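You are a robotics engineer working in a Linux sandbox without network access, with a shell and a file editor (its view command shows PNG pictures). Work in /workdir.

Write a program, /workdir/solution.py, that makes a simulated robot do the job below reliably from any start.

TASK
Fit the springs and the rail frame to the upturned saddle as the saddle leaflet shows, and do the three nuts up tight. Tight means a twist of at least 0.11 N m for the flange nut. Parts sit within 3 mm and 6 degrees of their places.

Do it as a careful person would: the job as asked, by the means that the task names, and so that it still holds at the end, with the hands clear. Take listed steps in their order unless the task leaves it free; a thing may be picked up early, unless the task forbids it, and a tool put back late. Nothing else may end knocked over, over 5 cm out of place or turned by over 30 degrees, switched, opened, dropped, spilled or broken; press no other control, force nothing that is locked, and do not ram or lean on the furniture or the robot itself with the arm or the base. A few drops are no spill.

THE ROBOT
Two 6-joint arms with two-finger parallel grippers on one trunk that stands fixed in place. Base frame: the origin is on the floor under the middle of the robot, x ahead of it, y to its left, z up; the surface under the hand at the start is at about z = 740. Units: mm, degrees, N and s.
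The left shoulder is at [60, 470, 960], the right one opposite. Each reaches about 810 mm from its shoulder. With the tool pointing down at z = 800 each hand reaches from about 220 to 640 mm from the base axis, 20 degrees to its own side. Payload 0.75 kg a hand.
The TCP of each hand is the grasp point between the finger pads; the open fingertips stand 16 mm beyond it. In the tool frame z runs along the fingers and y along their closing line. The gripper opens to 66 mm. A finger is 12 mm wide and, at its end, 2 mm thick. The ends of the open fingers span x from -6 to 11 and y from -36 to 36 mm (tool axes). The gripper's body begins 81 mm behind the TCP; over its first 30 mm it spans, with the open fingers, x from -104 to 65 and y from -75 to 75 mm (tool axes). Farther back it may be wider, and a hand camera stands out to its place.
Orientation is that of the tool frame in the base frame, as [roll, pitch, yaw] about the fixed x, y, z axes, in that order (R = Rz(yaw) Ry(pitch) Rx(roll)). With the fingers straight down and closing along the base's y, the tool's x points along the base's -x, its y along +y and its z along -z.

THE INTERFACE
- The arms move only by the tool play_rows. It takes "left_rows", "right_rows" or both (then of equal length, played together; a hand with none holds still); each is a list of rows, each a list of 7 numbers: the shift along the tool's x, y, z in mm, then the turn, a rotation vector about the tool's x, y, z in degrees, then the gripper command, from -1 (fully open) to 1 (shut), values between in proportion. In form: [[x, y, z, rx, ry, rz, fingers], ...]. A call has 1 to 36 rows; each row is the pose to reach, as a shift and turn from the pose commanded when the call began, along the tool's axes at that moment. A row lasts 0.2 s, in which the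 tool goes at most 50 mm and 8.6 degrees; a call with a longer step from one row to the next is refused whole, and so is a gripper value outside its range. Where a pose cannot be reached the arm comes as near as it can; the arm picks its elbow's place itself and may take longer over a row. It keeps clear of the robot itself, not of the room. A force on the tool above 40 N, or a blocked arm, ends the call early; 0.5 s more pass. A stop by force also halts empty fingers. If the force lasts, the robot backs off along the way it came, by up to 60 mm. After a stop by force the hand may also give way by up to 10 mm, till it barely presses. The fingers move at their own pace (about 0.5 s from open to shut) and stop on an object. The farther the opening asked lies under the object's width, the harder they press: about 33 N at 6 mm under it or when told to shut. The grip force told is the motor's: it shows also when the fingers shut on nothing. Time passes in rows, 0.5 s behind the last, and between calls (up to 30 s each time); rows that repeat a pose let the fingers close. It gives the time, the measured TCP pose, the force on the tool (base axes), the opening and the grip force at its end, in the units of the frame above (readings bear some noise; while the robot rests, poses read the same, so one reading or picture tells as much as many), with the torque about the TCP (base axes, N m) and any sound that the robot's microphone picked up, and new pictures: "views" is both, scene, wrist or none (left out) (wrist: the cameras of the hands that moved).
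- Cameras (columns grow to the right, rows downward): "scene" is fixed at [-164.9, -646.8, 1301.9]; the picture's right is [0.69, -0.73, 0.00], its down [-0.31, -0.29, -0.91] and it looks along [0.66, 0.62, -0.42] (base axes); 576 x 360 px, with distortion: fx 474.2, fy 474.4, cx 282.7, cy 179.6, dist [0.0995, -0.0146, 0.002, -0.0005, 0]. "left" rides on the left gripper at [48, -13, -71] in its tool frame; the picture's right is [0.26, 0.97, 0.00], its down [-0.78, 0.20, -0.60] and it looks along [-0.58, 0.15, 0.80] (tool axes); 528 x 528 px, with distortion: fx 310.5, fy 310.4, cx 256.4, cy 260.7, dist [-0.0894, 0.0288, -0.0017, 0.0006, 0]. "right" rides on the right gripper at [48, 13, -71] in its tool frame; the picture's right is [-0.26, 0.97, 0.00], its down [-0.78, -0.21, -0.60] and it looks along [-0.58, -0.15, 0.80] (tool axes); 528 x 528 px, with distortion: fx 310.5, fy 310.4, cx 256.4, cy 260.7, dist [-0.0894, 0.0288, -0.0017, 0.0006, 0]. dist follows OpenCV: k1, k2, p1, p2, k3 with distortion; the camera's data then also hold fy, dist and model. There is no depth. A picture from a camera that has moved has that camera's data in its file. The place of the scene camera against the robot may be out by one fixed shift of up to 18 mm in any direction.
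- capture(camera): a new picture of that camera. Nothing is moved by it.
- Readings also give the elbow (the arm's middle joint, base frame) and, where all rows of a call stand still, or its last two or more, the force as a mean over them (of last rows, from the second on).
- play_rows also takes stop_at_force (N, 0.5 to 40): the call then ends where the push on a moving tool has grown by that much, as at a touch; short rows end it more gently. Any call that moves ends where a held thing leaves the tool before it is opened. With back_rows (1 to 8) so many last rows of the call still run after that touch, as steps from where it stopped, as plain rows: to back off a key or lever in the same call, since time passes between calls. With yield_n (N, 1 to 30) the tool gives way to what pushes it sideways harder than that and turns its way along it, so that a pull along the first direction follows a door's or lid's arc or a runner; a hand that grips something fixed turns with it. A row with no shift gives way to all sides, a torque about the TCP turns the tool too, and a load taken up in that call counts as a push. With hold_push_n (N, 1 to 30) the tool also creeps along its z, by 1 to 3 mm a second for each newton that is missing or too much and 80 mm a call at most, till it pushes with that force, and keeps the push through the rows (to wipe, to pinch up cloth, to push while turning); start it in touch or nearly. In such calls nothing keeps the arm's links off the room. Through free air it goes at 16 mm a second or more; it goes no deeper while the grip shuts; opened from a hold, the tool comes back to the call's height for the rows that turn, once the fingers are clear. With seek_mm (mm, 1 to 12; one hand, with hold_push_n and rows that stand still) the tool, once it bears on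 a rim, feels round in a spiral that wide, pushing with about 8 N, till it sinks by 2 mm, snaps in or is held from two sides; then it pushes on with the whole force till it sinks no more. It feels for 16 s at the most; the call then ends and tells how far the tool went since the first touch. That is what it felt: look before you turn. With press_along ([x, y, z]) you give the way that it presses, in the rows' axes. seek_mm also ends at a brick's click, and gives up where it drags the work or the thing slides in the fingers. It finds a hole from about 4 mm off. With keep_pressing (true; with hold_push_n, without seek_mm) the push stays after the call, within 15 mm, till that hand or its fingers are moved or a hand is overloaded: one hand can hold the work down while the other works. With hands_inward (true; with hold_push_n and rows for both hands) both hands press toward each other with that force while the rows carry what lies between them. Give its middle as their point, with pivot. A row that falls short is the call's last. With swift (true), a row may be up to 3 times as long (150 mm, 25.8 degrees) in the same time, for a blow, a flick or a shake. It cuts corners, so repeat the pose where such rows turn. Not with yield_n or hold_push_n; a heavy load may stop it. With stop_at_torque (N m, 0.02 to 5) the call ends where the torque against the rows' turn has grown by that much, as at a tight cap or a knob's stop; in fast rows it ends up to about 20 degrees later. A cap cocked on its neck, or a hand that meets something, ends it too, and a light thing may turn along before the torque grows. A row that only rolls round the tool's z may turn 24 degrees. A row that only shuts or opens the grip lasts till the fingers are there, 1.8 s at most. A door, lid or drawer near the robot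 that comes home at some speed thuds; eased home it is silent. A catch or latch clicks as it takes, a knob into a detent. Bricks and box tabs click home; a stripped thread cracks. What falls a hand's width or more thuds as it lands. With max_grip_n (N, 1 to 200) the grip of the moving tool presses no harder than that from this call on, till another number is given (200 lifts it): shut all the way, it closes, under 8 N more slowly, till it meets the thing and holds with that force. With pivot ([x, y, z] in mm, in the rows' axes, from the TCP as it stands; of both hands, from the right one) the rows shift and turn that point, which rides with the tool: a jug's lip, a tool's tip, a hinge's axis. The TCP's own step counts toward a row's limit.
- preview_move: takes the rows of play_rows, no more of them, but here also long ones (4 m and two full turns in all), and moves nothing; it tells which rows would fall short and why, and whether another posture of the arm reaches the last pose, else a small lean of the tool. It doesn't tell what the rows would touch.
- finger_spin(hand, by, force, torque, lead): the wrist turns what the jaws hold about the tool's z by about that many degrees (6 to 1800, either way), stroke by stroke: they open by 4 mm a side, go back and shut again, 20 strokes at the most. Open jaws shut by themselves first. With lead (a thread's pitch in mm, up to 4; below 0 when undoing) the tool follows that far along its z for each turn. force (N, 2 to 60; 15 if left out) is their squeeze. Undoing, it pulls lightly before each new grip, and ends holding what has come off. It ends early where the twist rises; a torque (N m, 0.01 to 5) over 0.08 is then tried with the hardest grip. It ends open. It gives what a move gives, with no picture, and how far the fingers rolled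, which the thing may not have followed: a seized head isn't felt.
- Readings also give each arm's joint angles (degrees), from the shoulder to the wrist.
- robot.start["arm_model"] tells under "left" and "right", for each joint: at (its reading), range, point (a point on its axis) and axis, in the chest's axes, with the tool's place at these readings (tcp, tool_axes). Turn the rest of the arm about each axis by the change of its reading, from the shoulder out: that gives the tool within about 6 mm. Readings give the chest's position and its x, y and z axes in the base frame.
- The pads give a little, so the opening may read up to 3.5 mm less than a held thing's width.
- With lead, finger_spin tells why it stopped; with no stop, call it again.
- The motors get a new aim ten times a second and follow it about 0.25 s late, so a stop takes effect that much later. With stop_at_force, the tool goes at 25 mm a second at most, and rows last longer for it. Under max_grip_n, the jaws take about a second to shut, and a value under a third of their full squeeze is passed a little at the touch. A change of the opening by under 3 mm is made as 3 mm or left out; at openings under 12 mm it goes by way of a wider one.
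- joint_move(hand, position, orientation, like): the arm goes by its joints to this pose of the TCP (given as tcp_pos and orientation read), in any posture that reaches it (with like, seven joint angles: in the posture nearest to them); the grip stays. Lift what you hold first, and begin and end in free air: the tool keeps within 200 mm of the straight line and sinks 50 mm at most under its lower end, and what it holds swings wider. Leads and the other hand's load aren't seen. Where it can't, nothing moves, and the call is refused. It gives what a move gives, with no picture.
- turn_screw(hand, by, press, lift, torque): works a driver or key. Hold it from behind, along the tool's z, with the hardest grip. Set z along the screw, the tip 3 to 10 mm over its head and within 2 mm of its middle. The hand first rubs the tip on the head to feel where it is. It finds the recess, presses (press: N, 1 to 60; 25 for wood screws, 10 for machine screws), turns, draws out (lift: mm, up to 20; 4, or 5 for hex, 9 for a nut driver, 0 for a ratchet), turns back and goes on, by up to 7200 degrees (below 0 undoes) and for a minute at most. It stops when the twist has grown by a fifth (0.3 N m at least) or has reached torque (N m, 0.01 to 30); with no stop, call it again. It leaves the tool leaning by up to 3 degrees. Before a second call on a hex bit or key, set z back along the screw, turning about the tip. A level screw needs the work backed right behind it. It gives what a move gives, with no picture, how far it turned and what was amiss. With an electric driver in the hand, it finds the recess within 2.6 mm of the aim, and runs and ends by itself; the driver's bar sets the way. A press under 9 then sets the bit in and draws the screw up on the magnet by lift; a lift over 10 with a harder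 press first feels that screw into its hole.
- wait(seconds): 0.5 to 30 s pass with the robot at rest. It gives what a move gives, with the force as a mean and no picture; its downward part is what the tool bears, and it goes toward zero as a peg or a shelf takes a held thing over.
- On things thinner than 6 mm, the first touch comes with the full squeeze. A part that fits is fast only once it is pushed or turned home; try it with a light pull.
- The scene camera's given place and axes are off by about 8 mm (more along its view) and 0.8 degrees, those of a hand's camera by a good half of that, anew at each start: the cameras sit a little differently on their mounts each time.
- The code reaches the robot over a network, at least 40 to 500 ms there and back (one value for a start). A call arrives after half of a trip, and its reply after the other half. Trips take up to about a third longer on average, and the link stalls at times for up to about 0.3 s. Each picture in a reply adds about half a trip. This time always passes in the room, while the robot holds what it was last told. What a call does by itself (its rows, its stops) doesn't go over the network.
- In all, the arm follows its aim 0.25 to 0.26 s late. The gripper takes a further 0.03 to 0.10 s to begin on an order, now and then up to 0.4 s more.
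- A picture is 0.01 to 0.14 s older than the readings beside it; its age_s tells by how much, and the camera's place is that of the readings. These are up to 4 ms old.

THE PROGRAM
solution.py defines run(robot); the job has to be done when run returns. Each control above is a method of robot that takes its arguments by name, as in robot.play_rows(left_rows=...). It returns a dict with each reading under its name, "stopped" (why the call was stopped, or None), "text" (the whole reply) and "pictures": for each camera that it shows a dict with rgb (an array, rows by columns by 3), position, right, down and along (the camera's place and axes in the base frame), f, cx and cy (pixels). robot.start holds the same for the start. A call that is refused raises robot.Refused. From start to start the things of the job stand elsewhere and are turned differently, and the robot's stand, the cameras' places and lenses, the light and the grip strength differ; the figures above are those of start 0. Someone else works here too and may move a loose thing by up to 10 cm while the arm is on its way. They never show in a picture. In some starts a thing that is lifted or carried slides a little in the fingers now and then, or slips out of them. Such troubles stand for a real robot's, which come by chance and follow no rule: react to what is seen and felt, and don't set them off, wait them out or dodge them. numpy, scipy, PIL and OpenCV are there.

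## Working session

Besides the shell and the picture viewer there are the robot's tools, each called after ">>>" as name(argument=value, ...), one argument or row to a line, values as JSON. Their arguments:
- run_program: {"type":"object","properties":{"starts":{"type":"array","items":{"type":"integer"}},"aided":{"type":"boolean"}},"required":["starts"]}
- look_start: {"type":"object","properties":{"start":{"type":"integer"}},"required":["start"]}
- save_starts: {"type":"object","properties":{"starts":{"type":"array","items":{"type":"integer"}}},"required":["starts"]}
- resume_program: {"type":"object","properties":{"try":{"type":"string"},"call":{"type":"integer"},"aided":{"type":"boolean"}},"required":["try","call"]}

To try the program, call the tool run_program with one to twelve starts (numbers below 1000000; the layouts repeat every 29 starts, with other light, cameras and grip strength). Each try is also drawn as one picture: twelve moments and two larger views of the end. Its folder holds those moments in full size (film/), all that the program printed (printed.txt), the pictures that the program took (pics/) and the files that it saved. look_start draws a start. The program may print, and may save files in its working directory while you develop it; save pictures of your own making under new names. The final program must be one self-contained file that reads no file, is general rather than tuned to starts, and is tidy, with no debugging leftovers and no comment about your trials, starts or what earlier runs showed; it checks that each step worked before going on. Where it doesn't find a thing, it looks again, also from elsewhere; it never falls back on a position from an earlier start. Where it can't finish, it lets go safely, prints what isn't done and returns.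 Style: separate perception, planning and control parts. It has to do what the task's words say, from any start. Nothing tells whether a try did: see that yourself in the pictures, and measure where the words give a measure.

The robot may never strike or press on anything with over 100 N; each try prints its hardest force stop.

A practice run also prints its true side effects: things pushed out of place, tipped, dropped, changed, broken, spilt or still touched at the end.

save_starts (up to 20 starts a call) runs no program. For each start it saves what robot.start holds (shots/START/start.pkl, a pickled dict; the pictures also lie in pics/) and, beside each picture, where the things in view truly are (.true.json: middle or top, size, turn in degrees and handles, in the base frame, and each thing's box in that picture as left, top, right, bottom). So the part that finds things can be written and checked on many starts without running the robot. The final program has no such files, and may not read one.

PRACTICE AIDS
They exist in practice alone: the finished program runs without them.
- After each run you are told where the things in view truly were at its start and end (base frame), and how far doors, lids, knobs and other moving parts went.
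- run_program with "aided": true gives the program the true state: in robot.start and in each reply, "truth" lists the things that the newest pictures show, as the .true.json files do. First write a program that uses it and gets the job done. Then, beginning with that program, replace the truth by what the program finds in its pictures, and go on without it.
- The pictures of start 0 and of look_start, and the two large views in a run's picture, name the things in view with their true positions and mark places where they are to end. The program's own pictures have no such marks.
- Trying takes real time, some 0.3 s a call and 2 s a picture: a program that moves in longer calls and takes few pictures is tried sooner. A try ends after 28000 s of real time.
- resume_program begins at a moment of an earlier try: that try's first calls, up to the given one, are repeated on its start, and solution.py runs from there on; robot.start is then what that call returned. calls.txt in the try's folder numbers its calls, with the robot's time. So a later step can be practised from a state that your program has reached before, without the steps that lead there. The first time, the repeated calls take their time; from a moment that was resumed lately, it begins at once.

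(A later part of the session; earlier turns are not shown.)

>>> run_program(
  starts=[252,253,254,255,256,257,258,259,261,262,263,275],
)

```text
start 252: the program ran to its end; ended at 1375 s after 479 calls; force stops 0; side effects: none; picture: runs/047_start252/film.png
truly, at the start (base frame, mm): spring cup middle [385.0, 100.0, 761.0], turned -90.0 degrees; spring cup middle [385.0, 240.0, 757.0], turned -90.0 degrees; large coil spring middle [303.0, 34.0, 770.0], turned 147.0 degrees; spring cup middle [460.0, 100.0, 761.0], turned -90.0 degrees; spring cup middle [460.0, 240.0, 757.0], turned -90.0 degrees; large coil spring middle [305.0, 178.0, 770.0], turned -63.0 degrees; small nose spring middle [524.0, 306.0, 760.0], turned 121.0 degrees; rail frame middle [424.0, -431.0, 763.0], turned -180.0 degrees; cross brace middle [550.0, 195.0, 760.0], turned -90.0 degrees; flange nut middle [555.0, -267.0, 762.0], turned -90.0 degrees; flange nut middle [555.0, -329.0, 762.0], turned -90.0 degrees; flange nut middle [555.0, -391.0, 762.0], turned -90.0 degrees; saddle top middle [455.0, -85.0, 805.0], turned -90.0 degrees; saddle board middle [480.0, -90.0, 764.0], turned -90.0 degrees; folded orange t-shirt middle [775.0, 192.0, 771.0], turned -89.0 degrees
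truly, at the end (base frame, mm): spring cup middle [587.0, -91.0, 753.0], turned -121.0 degrees; spring cup middle [385.0, 241.0, 757.0], turned -90.0 degrees; large coil spring middle [303.0, 34.0, 770.0], turned 147.0 degrees; spring cup middle [371.0, -100.0, 753.0], turned -60.0 degrees; spring cup middle [460.0, 241.0, 757.0], turned -90.0 degrees; large coil spring middle [305.0, 178.0, 770.0], turned -63.0 degrees; small nose spring middle [524.0, 306.0, 760.0], turned 121.0 degrees; rail frame middle [424.0, -432.0, 763.0], turned 179.0 degrees; cross brace middle [550.0, 196.0, 760.0], turned -90.0 degrees; flange nut middle [555.0, -266.0, 762.0], turned -90.0 degrees; flange nut middle [555.0, -328.0, 762.0], turned -90.0 degrees; flange nut middle [555.0, -390.0, 762.0], turned -90.0 degrees; saddle board middle [480.0, -89.0, 764.0], turned -90.0 degrees; saddle top middle [456.0, -86.0, 805.0], turned -90.0 degrees; cage nut middle [590.0, -615.0, 761.0], turned -90.0 degrees
c41 Setback: something holds the right arm back.
c70 Setback: the lower spring cup is not where it was.
c137 Setback: the lower spring cup does not go onto its stud.
c222 Setback: the lower spring cup does not go onto its stud.
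c304 Setback: the lower spring cup does not go onto its stud.
c382 Setback: the lower spring cup does not go onto its stud.
c466 Setback: the lower spring cup does not go onto its stud.
undone 10
real time 1621

start 253: the program ran to its end; ended at 439 s after 180 calls; force stops 0; side effects: none; picture: runs/047_start253/film.png
truly, at the start (base frame, mm): spring cup middle [385.0, 50.0, 761.0], turned -90.0 degrees; spring cup middle [385.0, 190.0, 757.0], turned -90.0 degrees; large coil spring middle [317.0, 248.0, 770.0], turned 160.0 degrees; spring cup middle [460.0, 50.0, 761.0], turned -90.0 degrees; spring cup middle [460.0, 190.0, 757.0], turned -90.0 degrees; large coil spring middle [302.0, -85.0, 770.0], turned 37.0 degrees; small nose spring middle [472.0, 254.0, 760.0], turned -29.0 degrees; rail frame middle [440.0, -391.0, 782.0], turned -90.0 degrees; cross brace middle [550.0, 145.0, 760.0], turned -90.0 degrees; flange nut middle [555.0, -317.0, 762.0], turned -90.0 degrees; flange nut middle [555.0, -379.0, 762.0], turned -90.0 degrees; flange nut middle [555.0, -441.0, 762.0], turned -90.0 degrees; saddle top middle [455.0, -135.0, 805.0], turned -90.0 degrees; saddle board middle [480.0, -140.0, 764.0], turned -90.0 degrees; folded orange t-shirt middle [775.0, 142.0, 771.0], turned -89.0 degrees
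truly, at the end (base frame, mm): spring cup middle [508.0, -84.0, 780.0], turned -132.0 degrees; spring cup middle [385.0, 190.0, 757.0], turned -88.0 degrees; large coil spring middle [317.0, 248.0, 770.0], turned 160.0 degrees; spring cup middle [414.0, 169.0, 761.0], turned -62.0 degrees; spring cup middle [460.0, 190.0, 757.0], turned -90.0 degrees; large coil spring middle [302.0, -85.0, 770.0], turned 37.0 degrees; small nose spring middle [472.0, 254.0, 760.0], turned -29.0 degrees; rail frame middle [440.0, -391.0, 782.0], turned -90.0 degrees; cross brace middle [550.0, 145.0, 760.0], turned -90.0 degrees; flange nut middle [555.0, -317.0, 762.0], turned -90.0 degrees; flange nut middle [555.0, -379.0, 762.0], turned -90.0 degrees; flange nut middle [555.0, -441.0, 762.0], turned -90.0 degrees; saddle top middle [437.0, -142.0, 822.0], turned -101.0 degrees; saddle board middle [480.0, -140.0, 764.0], turned -90.0 degrees
c50 Setback: the lower spring cup is not held rightly.
c98 Setback: test.
c101 Setback: the board is not where it was.
c114 Setback: the saddle cannot be found.
c127 Setback: the saddle cannot be found.
c140 Setback: the saddle cannot be found.
c153 Setback: the saddle cannot be found.
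c166 Setback: the saddle cannot be found.
c176 Setback: something holds the left arm back.
c179 Setback: something holds the left arm back.
c180 Setback: something holds the left arm back.
undone 11
real time 593

start 254: the program ran to its end; ended at 242 s after 78 calls; force stops 0; side effects: none; picture: runs/047_start254/film.png
truly, at the start (base frame, mm): spring cup middle [385.0, 100.0, 761.0], turned -90.0 degrees; spring cup middle [385.0, 240.0, 757.0], turned -90.0 degrees; large coil spring middle [353.0, 307.0, 770.0], turned 111.0 degrees; spring cup middle [460.0, 100.0, 761.0], turned -90.0 degrees; spring cup middle [460.0, 240.0, 757.0], turned -90.0 degrees; large coil spring middle [594.0, -102.0, 779.0], turned 176.0 degrees; small nose spring middle [598.0, -153.0, 769.0], turned -107.0 degrees; rail frame middle [384.0, -389.0, 762.0], turned -12.0 degrees; cross brace middle [550.0, 195.0, 760.0], turned -90.0 degrees; flange nut middle [555.0, -267.0, 762.0], turned -90.0 degrees; flange nut middle [555.0, -329.0, 762.0], turned -90.0 degrees; flange nut middle [555.0, -391.0, 762.0], turned -90.0 degrees; saddle top middle [455.0, -85.0, 805.0], turned -90.0 degrees; saddle board middle [480.0, -90.0, 764.0], turned -90.0 degrees
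truly, at the end (base frame, mm): spring cup middle [514.0, -9.0, 776.0], turned -119.0 degrees; spring cup middle [385.0, 240.0, 757.0], turned -90.0 degrees; large coil spring middle [353.0, 307.0, 770.0], turned 111.0 degrees; spring cup middle [393.0, -11.0, 776.0], turned -119.0 degrees; large coil spring middle [594.0, -102.0, 779.0], turned 176.0 degrees; small nose spring middle [598.0, -153.0, 769.0], turned -107.0 degrees; rail frame middle [384.0, -389.0, 762.0], turned -12.0 degrees; cross brace middle [550.0, 195.0, 760.0], turned -90.0 degrees; flange nut middle [555.0, -267.0, 762.0], turned -90.0 degrees; flange nut middle [555.0, -329.0, 762.0], turned -90.0 degrees; flange nut middle [555.0, -391.0, 762.0], turned -90.0 degrees; saddle board middle [480.0, -90.0, 764.0], turned -90.0 degrees; saddle top middle [455.0, -85.0, 805.0], turned -89.0 degrees; cage nut middle [590.0, -615.0, 761.0], turned -90.0 degrees
undone 10
real time 354

start 255: the program ran to its end; ended at 325 s after 93 calls; force stops 0; side effects: none; picture: runs/047_start255/film.png
truly, at the start (base frame, mm): spring cup middle [335.0, 100.0, 761.0], turned -90.0 degrees; spring cup middle [335.0, 240.0, 757.0], turned -90.0 degrees; large coil spring middle [555.0, -36.0, 779.0], turned -133.0 degrees; spring cup middle [410.0, 100.0, 761.0], turned -90.0 degrees; spring cup middle [410.0, 240.0, 757.0], turned -90.0 degrees; large coil spring middle [337.0, 180.0, 779.0], turned -83.0 degrees; small nose spring middle [558.0, 163.0, 769.0], turned 35.0 degrees; rail frame middle [390.0, -341.0, 782.0], turned -90.0 degrees; cross brace middle [500.0, 195.0, 760.0], turned -90.0 degrees; flange nut middle [505.0, -267.0, 762.0], turned -90.0 degrees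; flange nut middle [505.0, -329.0, 762.0], turned -90.0 degrees; flange nut middle [505.0, -391.0, 762.0], turned -90.0 degrees; saddle top middle [405.0, -85.0, 805.0], turned -90.0 degrees; saddle board middle [430.0, -90.0, 764.0], turned -90.0 degrees
truly, at the end (base frame, mm): spring cup middle [465.0, -11.0, 776.0], turned -90.0 degrees; spring cup middle [335.0, 240.0, 757.0], turned -90.0 degrees; large coil spring middle [555.0, -36.0, 779.0], turned -133.0 degrees; spring cup middle [345.0, -10.0, 776.0], turned -120.0 degrees; large coil spring middle [337.0, 180.0, 779.0], turned -83.0 degrees; rail frame middle [390.0, -341.0, 782.0], turned -90.0 degrees; cross brace middle [500.0, 195.0, 760.0], turned -90.0 degrees; flange nut middle [505.0, -267.0, 762.0], turned -90.0 degrees; flange nut middle [505.0, -329.0, 762.0], turned -90.0 degrees; flange nut middle [505.0, -391.0, 762.0], turned -90.0 degrees; saddle board middle [430.0, -90.0, 764.0], turned -90.0 degrees; saddle top middle [405.0, -86.0, 805.0], turned -90.0 degrees; saddle leaflet middle [700.0, -365.0, 873.0], turned -90.0 degrees
c45 Setback: the lower spring cup is not held rightly.
undone 10
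real time 446

start 256: the program ran to its end; ended at 1476 s after 486 calls; force stops 0; side effects: none; picture: runs/047_start256/film.png
truly, at the start (base frame, mm): spring cup middle [385.0, 200.0, 761.0], turned -90.0 degrees; spring cup middle [385.0, 340.0, 757.0], turned -90.0 degrees; large coil spring middle [300.0, 30.0, 770.0], turned -67.0 degrees; spring cup middle [460.0, 200.0, 761.0], turned -90.0 degrees; spring cup middle [460.0, 340.0, 757.0], turned -90.0 degrees; large coil spring middle [366.0, 405.0, 770.0], turned 26.0 degrees; small nose spring middle [607.0, 200.0, 769.0], turned 5.0 degrees; rail frame middle [424.0, -270.0, 764.0], turned 6.0 degrees; cross brace middle [550.0, 295.0, 760.0], turned -90.0 degrees; flange nut middle [555.0, -167.0, 762.0], turned -90.0 degrees; flange nut middle [555.0, -229.0, 762.0], turned -90.0 degrees; flange nut middle [555.0, -291.0, 762.0], turned -90.0 degrees; saddle top middle [455.0, 15.0, 805.0], turned -90.0 degrees; saddle board middle [480.0, 10.0, 764.0], turned -90.0 degrees
truly, at the end (base frame, mm): spring cup middle [512.0, 94.0, 776.0], turned -179.0 degrees; spring cup middle [383.0, 341.0, 757.0], turned -90.0 degrees; large coil spring middle [300.0, 30.0, 770.0], turned -67.0 degrees; spring cup middle [392.0, 92.0, 776.0], turned -89.0 degrees; spring cup middle [458.0, 341.0, 757.0], turned -90.0 degrees; large coil spring middle [366.0, 405.0, 770.0], turned 26.0 degrees; small nose spring middle [606.0, 202.0, 769.0], turned 5.0 degrees; rail frame middle [423.0, -269.0, 764.0], turned 6.0 degrees; cross brace middle [548.0, 296.0, 760.0], turned -90.0 degrees; flange nut middle [554.0, -165.0, 762.0], turned -90.0 degrees; flange nut middle [554.0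, -227.0, 762.0], turned -90.0 degrees; flange nut middle [554.0, -289.0, 762.0], turned -90.0 degrees; cage nut middle [590.0, -515.0, 761.0], turned -90.0 degrees; cage nut middle [590.0, -580.0, 761.0], turned -90.0 degrees; saddle top middle [454.0, 17.0, 805.0], turned -89.0 degrees
c23 Setback: the left arm was stopped on its way (stopped in row 11 (left hand): the held thing left the tool; the commanded pose is now the measured one).
c62 Setback: test.
c148 Setback: the lower spring cup does not go onto its stud.
c226 Setback: the lower spring cup does not go onto its stud.
c308 Setback: the lower spring cup does not go onto its stud.
c398 Setback: the lower spring cup does not go onto its stud.
undone 10
real time 1692

start 257: the program ran to its end; ended at 643 s after 233 calls; force stops 0; side effects: sd seat is still touched; picture: runs/047_start257/film.png
truly, at the start (base frame, mm): spring cup middle [385.0, 50.0, 761.0], turned -90.0 degrees; spring cup middle [385.0, 190.0, 757.0], turned -90.0 degrees; large coil spring middle [615.0, 194.0, 779.0], turned 104.0 degrees; spring cup middle [460.0, 50.0, 761.0], turned -90.0 degrees; spring cup middle [460.0, 190.0, 757.0], turned -90.0 degrees; large coil spring middle [612.0, -9.0, 779.0], turned -149.0 degrees; small nose spring middle [298.0, 242.0, 751.0], turned -128.0 degrees; rail frame middle [419.0, -469.0, 764.0], turned -174.0 degrees; cross brace middle [550.0, 145.0, 760.0], turned -90.0 degrees; flange nut middle [555.0, -317.0, 762.0], turned -90.0 degrees; flange nut middle [555.0, -379.0, 762.0], turned -90.0 degrees; flange nut middle [555.0, -441.0, 762.0], turned -90.0 degrees; saddle top middle [455.0, -135.0, 805.0], turned -90.0 degrees; saddle board middle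 [480.0, -140.0, 764.0], turned -90.0 degrees
truly, at the end (base frame, mm): spring cup middle [600.0, 46.0, 753.0], turned -87.0 degrees; spring cup middle [385.0, 190.0, 757.0], turned -90.0 degrees; large coil spring middle [615.0, 194.0, 779.0], turned 104.0 degrees; spring cup middle [366.0, -152.0, 761.0], turned -145.0 degrees; spring cup middle [460.0, 190.0, 757.0], turned -90.0 degrees; large coil spring middle [612.0, -9.0, 779.0], turned -149.0 degrees; small nose spring middle [298.0, 242.0, 751.0], turned -128.0 degrees; rail frame middle [419.0, -469.0, 764.0], turned -174.0 degrees; cross brace middle [550.0, 145.0, 760.0], turned -90.0 degrees; flange nut middle [555.0, -317.0, 762.0], turned -90.0 degrees; flange nut middle [555.0, -379.0, 762.0], turned -90.0 degrees; flange nut middle [555.0, -441.0, 762.0], turned -90.0 degrees; saddle top middle [455.0, -139.0, 813.0], turned -90.0 degrees; saddle board middle [480.0, -140.0, 764.0], turned -90.0 degrees; orange t-shirt middle [787.0, -85.0, 766.0], its own corners (two of the hem, then the upper outer ends) [[764.0, -30.0, 746.0], [811.0, -55.0, 742.0], [753.0, -94.0, 741.0], [933.0, -83.0, 747.0]], the middle of its top edge [825.0, -124.0, 742.0], 20% lying open
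c49 Setback: test.
c127 Setback: the lower spring cup does not go onto its stud.
c162 Setback: the board is not where it was.
c169 Setback: the board is not where it was.
c176 Setback: the board is not where it was.
c183 Setback: the board is not where it was.
c193 Setback: the board is not where it was.
c200 Setback: the board is not where it was.
c207 Setback: the board is not where it was.
c217 Setback: the board is not where it was.
c226 Setback: the board is not where it was.
c233 Setback: the board is not where it was.
undone 11
real time 814

start 258: the program ran to its end; ended at 1749 s after 583 calls; force stops 0; side effects: none; picture: runs/047_start258/film.png
truly, at the start (base frame, mm): spring cup middle [385.0, 100.0, 761.0], turned -90.0 degrees; spring cup middle [385.0, 240.0, 757.0], turned -90.0 degrees; large coil spring middle [324.0, 303.0, 770.0], turned 155.0 degrees; spring cup middle [460.0, 100.0, 761.0], turned -90.0 degrees; spring cup middle [460.0, 240.0, 757.0], turned -90.0 degrees; large coil spring middle [608.0, -46.0, 779.0], turned 15.0 degrees; small nose spring middle [306.0, 52.0, 760.0], turned -86.0 degrees; rail frame middle [423.0, -394.0, 764.0], turned -107.0 degrees; cross brace middle [550.0, 195.0, 760.0], turned -90.0 degrees; flange nut middle [555.0, -267.0, 762.0], turned -90.0 degrees; flange nut middle [555.0, -329.0, 762.0], turned -90.0 degrees; flange nut middle [555.0, -391.0, 762.0], turned -90.0 degrees; saddle top middle [455.0, -85.0, 805.0], turned -90.0 degrees; saddle board middle [480.0, -90.0, 764.0], turned -90.0 degrees; saddle leaflet middle [750.0, -365.0, 873.0], turned -90.0 degrees
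truly, at the end (base frame, mm): spring cup middle [419.0, 97.0, 753.0], turned -33.0 degrees; spring cup middle [385.0, 240.0, 757.0], turned -90.0 degrees; large coil spring middle [324.0, 303.0, 770.0], turned 155.0 degrees; spring cup middle [383.0, -122.0, 753.0], turned -167.0 degrees; spring cup middle [460.0, 240.0, 757.0], turned -90.0 degrees; large coil spring middle [608.0, -46.0, 779.0], turned 15.0 degrees; small nose spring middle [306.0, 52.0, 760.0], turned -86.0 degrees; rail frame middle [423.0, -394.0, 764.0], turned -107.0 degrees; cross brace middle [550.0, 195.0, 760.0], turned -90.0 degrees; flange nut middle [555.0, -267.0, 762.0], turned -90.0 degrees; flange nut middle [555.0, -329.0, 762.0], turned -90.0 degrees; flange nut middle [555.0, -391.0, 762.0], turned -90.0 degrees; saddle board middle [480.0, -90.0, 764.0], turned -90.0 degrees; saddle top middle [456.0, -85.0, 810.0], turned -90.0 degrees; cage nut middle [590.0, -615.0, 761.0], turned -90.0 degrees
c37 Setback: test.
c120 Setback: the lower spring cup does not go onto its stud.
c123 Setback: the board is not where it was.
c212 Setback: the lower spring cup does not go onto its stud.
c284 Setback: the lower spring cup does not go onto its stud.
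c354 Setback: the lower spring cup does not go onto its stud.
c427 Setback: the lower spring cup does not go onto its stud.
c501 Setback: the lower spring cup does not go onto its stud.
c572 Setback: the lower spring cup does not go onto its stud.
undone 11
real time 1945

start 259: the program ran to its end; ended at 197 s after 73 calls; force stops 0; side effects: none; picture: runs/047_start259/film.png
truly, at the start (base frame, mm): spring cup middle [335.0, 50.0, 761.0], turned -90.0 degrees; spring cup middle [335.0, 190.0, 757.0], turned -90.0 degrees; large coil spring middle [567.0, 41.0, 779.0], turned -96.0 degrees; spring cup middle [410.0, 50.0, 761.0], turned -90.0 degrees; spring cup middle [410.0, 190.0, 757.0], turned -90.0 degrees; large coil spring middle [281.0, 38.0, 779.0], turned 95.0 degrees; small nose spring middle [368.0, 257.0, 760.0], turned 13.0 degrees; rail frame middle [344.0, -433.0, 764.0], turned -121.0 degrees; cross brace middle [500.0, 145.0, 760.0], turned -90.0 degrees; flange nut middle [505.0, -317.0, 762.0], turned -90.0 degrees; flange nut middle [505.0, -379.0, 762.0], turned -90.0 degrees; flange nut middle [505.0, -441.0, 762.0], turned -90.0 degrees; saddle top middle [405.0, -135.0, 805.0], turned -90.0 degrees; saddle board middle [430.0, -140.0, 764.0], turned -90.0 degrees; folded orange t-shirt middle [725.0, 142.0, 771.0], turned -89.0 degrees; folded orange t-shirt middle [730.0, 148.0, 750.0], turned -91.0 degrees
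truly, at the end (base frame, mm): spring cup middle [464.0, -60.0, 776.0], turned -60.0 degrees; spring cup middle [335.0, 190.0, 757.0], turned -90.0 degrees; large coil spring middle [567.0, 41.0, 779.0], turned -96.0 degrees; spring cup middle [344.0, -61.0, 776.0], turned -164.0 degrees; spring cup middle [410.0, 190.0, 757.0], turned -90.0 degrees; large coil spring middle [281.0, 38.0, 779.0], turned 95.0 degrees; small nose spring middle [368.0, 257.0, 760.0], turned 13.0 degrees; rail frame middle [344.0, -433.0, 764.0], turned -121.0 degrees; cross brace middle [500.0, 145.0, 760.0], turned -90.0 degrees; flange nut middle [505.0, -317.0, 762.0], turned -90.0 degrees; flange nut middle [505.0, -379.0, 762.0], turned -90.0 degrees; flange nut middle [505.0, -441.0, 762.0], turned -90.0 degrees; saddle board middle [430.0, -140.0, 764.0], turned -90.0 degrees; saddle top middle [405.0, -136.0, 805.0], turned -90.0 degrees; saddle leaflet middle [700.0, -415.0, 873.0], turned -90.0 degrees; cage nut middle [540.0, -665.0, 761.0], turned -90.0 degrees
undone 10
real time 323

start 261: the program ran to its end; ended at 831 s after 297 calls; force stops 0; side effects: none; picture: runs/047_start261/film.png
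truly, at the start (base frame, mm): spring cup middle [385.0, 200.0, 761.0], turned -90.0 degrees; spring cup middle [385.0, 340.0, 757.0], turned -90.0 degrees; large coil spring middle [301.0, 238.0, 770.0], turned 24.0 degrees; spring cup middle [460.0, 200.0, 761.0], turned -90.0 degrees; spring cup middle [460.0, 340.0, 757.0], turned -90.0 degrees; large coil spring middle [596.0, 147.0, 779.0], turned -131.0 degrees; small nose spring middle [609.0, -37.0, 769.0], turned -138.0 degrees; rail frame middle [400.0, -257.0, 764.0], turned 131.0 degrees; cross brace middle [550.0, 295.0, 760.0], turned -90.0 degrees; flange nut middle [555.0, -167.0, 762.0], turned -90.0 degrees; flange nut middle [555.0, -229.0, 762.0], turned -90.0 degrees; flange nut middle [555.0, -291.0, 762.0], turned -90.0 degrees; saddle top middle [455.0, 15.0, 805.0], turned -90.0 degrees; saddle board middle [480.0, 10.0, 764.0], turned -90.0 degrees
truly, at the end (base frame, mm): spring cup middle [510.0, 93.0, 776.0], turned -28.0 degrees; large coil spring middle [301.0, 238.0, 770.0], turned 24.0 degrees; spring cup middle [390.0, 90.0, 776.0], turned -32.0 degrees; spring cup middle [455.0, 342.0, 757.0], turned -90.0 degrees; large coil spring middle [593.0, 150.0, 779.0], turned -131.0 degrees; small nose spring middle [607.0, -34.0, 769.0], turned -138.0 degrees; rail frame middle [398.0, -255.0, 764.0], turned 131.0 degrees; cross brace middle [547.0, 297.0, 760.0], turned -90.0 degrees; flange nut middle [553.0, -165.0, 762.0], turned -90.0 degrees; flange nut middle [553.0, -227.0, 762.0], turned -90.0 degrees; flange nut middle [554.0, -289.0, 762.0], turned -90.0 degrees; cage nut middle [590.0, -515.0, 761.0], turned -90.0 degrees; saddle top middle [452.0, 16.0, 805.0],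 turned -88.0 degrees; dust shield middle [655.0, -515.0, 759.0], turned -90.0 degrees
c37 Setback: test.
c105 Setback: the lower spring cup does not go onto its stud.
c176 Setback: the lower spring cup does not go onto its stud.
undone 10
real time 1109

start 262: the program ran to its end; ended at 1610 s after 391 calls; force stops 0; side effects: none; picture: runs/047_start262/film.png
truly, at the start (base frame, mm): spring cup middle [385.0, 100.0, 761.0], turned -90.0 degrees; spring cup middle [385.0, 240.0, 757.0], turned -90.0 degrees; large coil spring middle [307.0, -73.0, 770.0], turned -26.0 degrees; spring cup middle [460.0, 100.0, 761.0], turned -90.0 degrees; spring cup middle [460.0, 240.0, 757.0], turned -90.0 degrees; large coil spring middle [499.0, 168.0, 779.0], turned 99.0 degrees; small nose spring middle [308.0, 179.0, 760.0], turned 61.0 degrees; rail frame middle [365.0, -362.0, 763.0], turned -75.0 degrees; cross brace middle [550.0, 195.0, 760.0], turned -90.0 degrees; flange nut middle [555.0, -267.0, 762.0], turned -90.0 degrees; flange nut middle [555.0, -329.0, 762.0], turned -90.0 degrees; flange nut middle [555.0, -391.0, 762.0], turned -90.0 degrees; saddle top middle [455.0, -85.0, 805.0], turned -90.0 degrees; saddle board middle [480.0, -90.0, 764.0], turned -90.0 degrees
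truly, at the end (base frame, mm): spring cup middle [514.0, -11.0, 776.0], turned -105.0 degrees; spring cup middle [385.0, 240.0, 757.0], turned -90.0 degrees; large coil spring middle [307.0, -73.0, 770.0], turned -26.0 degrees; spring cup middle [395.0, -10.0, 776.0], turned -56.0 degrees; spring cup middle [460.0, 240.0, 757.0], turned -90.0 degrees; large coil spring middle [499.0, 168.0, 779.0], turned 99.0 degrees; small nose spring middle [308.0, 179.0, 760.0], turned 61.0 degrees; rail frame middle [365.0, -362.0, 763.0], turned -75.0 degrees; cross brace middle [550.0, 195.0, 760.0], turned -90.0 degrees; flange nut middle [555.0, -267.0, 762.0], turned -90.0 degrees; flange nut middle [555.0, -329.0, 762.0], turned -90.0 degrees; flange nut middle [555.0, -391.0, 762.0], turned -90.0 degrees; saddle board middle [480.0, -90.0, 764.0], turned -90.0 degrees; saddle top middle [454.0, -86.0, 805.0], turned -90.0 degrees
c55 Setback: the right arm was stopped on its way (stopped in row 19 (right hand): the held thing left the tool; the commanded pose is now the measured one).
c100 Setback: no lower spring cup is found that can be put the right way up.
c146 Setback: no lower spring cup is found that can be put the right way up.
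c194 Setback: no lower spring cup is found that can be put the right way up.
c242 Setback: no lower spring cup is found that can be put the right way up.
c288 Setback: no lower spring cup is found that can be put the right way up.
c341 Setback: no lower spring cup is found that can be put the right way up.
c389 Setback: no lower spring cup is found that can be put the right way up.
undone 11
real time 1491

start 263: the program ran to its end; ended at 1011 s after 305 calls; force stops 0; side effects: none; picture: runs/047_start263/film.png
truly, at the start (base frame, mm): spring cup middle [385.0, 100.0, 761.0], turned -90.0 degrees; spring cup middle [385.0, 240.0, 757.0], turned -90.0 degrees; large coil spring middle [310.0, 68.0, 770.0], turned -90.0 degrees; spring cup middle [460.0, 100.0, 761.0], turned -90.0 degrees; spring cup middle [460.0, 240.0, 757.0], turned -90.0 degrees; large coil spring middle [460.0, 170.0, 779.0], turned -90.0 degrees; small nose spring middle [348.0, 297.0, 760.0], turned 52.0 degrees; rail frame middle [393.0, -383.0, 764.0], turned -86.0 degrees; cross brace middle [550.0, 195.0, 760.0], turned -90.0 degrees; flange nut middle [555.0, -267.0, 762.0], turned -90.0 degrees; flange nut middle [555.0, -329.0, 762.0], turned -90.0 degrees; flange nut middle [555.0, -391.0, 762.0], turned -90.0 degrees; saddle top middle [455.0, -85.0, 805.0], turned -90.0 degrees; saddle board middle [480.0, -90.0, 764.0], turned -90.0 degrees
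truly, at the end (base frame, mm): spring cup middle [590.0, 61.0, 753.0], turned -91.0 degrees; spring cup middle [385.0, 240.0, 757.0], turned -90.0 degrees; spring cup middle [372.0, -124.0, 753.0], turned -61.0 degrees; spring cup middle [460.0, 240.0, 757.0], turned -90.0 degrees; large coil spring middle [460.0, 170.0, 779.0], turned -90.0 degrees; small nose spring middle [348.0, 297.0, 760.0], turned 52.0 degrees; rail frame middle [393.0, -383.0, 764.0], turned -86.0 degrees; cross brace middle [550.0, 195.0, 760.0], turned -90.0 degrees; flange nut middle [555.0, -267.0, 762.0], turned -90.0 degrees; flange nut middle [555.0, -329.0, 762.0], turned -90.0 degrees; flange nut middle [555.0, -391.0, 762.0], turned -90.0 degrees; saddle board middle [480.0, -90.0, 764.0], turned -90.0 degrees; saddle top middle [455.0, -87.0, 811.0], turned -90.0 degrees; cage nut middle [590.0, -615.0, 761.0], turned -90.0 degrees
c43 Setback: test.
c115 Setback: the lower spring cup does not go onto its stud.
c187 Setback: the lower spring cup does not go onto its stud.
c227 Setback: the board is not where it was.
c293 Setback: the lower spring cup does not go onto its stud.
undone 10
real time 1173

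start 275: the program ran to its end; ended at 428 s after 139 calls; force stops 0; side effects: none; picture: runs/047_start275/film.png
truly, at the start (base frame, mm): spring cup middle [335.0, 50.0, 761.0], turned -90.0 degrees; spring cup middle [335.0, 190.0, 757.0], turned -90.0 degrees; large coil spring middle [394.0, 253.0, 770.0], turned -91.0 degrees; spring cup middle [410.0, 50.0, 761.0], turned -90.0 degrees; spring cup middle [410.0, 190.0, 757.0], turned -90.0 degrees; large coil spring middle [464.0, 251.0, 770.0], turned 81.0 degrees; small nose spring middle [274.0, 258.0, 760.0], turned -121.0 degrees; rail frame middle [365.0, -443.0, 764.0], turned -6.0 degrees; cross brace middle [500.0, 145.0, 760.0], turned -90.0 degrees; flange nut middle [505.0, -317.0, 762.0], turned -90.0 degrees; flange nut middle [505.0, -379.0, 762.0], turned -90.0 degrees; flange nut middle [505.0, -441.0, 762.0], turned -90.0 degrees; saddle top middle [405.0, -135.0, 805.0], turned -90.0 degrees; saddle board middle [430.0, -140.0, 764.0], turned -90.0 degrees
truly, at the end (base frame, mm): spring cup middle [456.0, -89.0, 781.0], turned -118.0 degrees; spring cup middle [370.0, 44.0, 753.0], turned -72.0 degrees; small nose spring middle [274.0, 258.0, 760.0], turned -121.0 degrees; rail frame middle [364.0, -443.0, 764.0], turned -6.0 degrees; cross brace middle [500.0, 145.0, 760.0], turned -90.0 degrees; flange nut middle [505.0, -317.0, 762.0], turned -90.0 degrees; flange nut middle [505.0, -379.0, 762.0], turned -90.0 degrees; flange nut middle [505.0, -441.0, 762.0], turned -90.0 degrees; saddle top middle [385.0, -146.0, 823.0], turned -102.0 degrees; saddle board middle [430.0, -140.0, 764.0], turned -90.0 degrees; saddle leaflet middle [700.0,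 -415.0, 873.0], turned -90.0 degrees
c56 Setback: the left arm was stopped on its way (stopped in row 6 (left hand): the held thing left the tool; the commanded pose is now the measured one).
c90 Setback: test.
c102 Setback: the board is not where it was.
c109 Setback: the board is not where it was.
c116 Setback: the board is not where it was.
c123 Setback: the board is not where it was.
c130 Setback: the board is not where it was.
c137 Setback: the board is not where it was.
undone 11
real time 530
```

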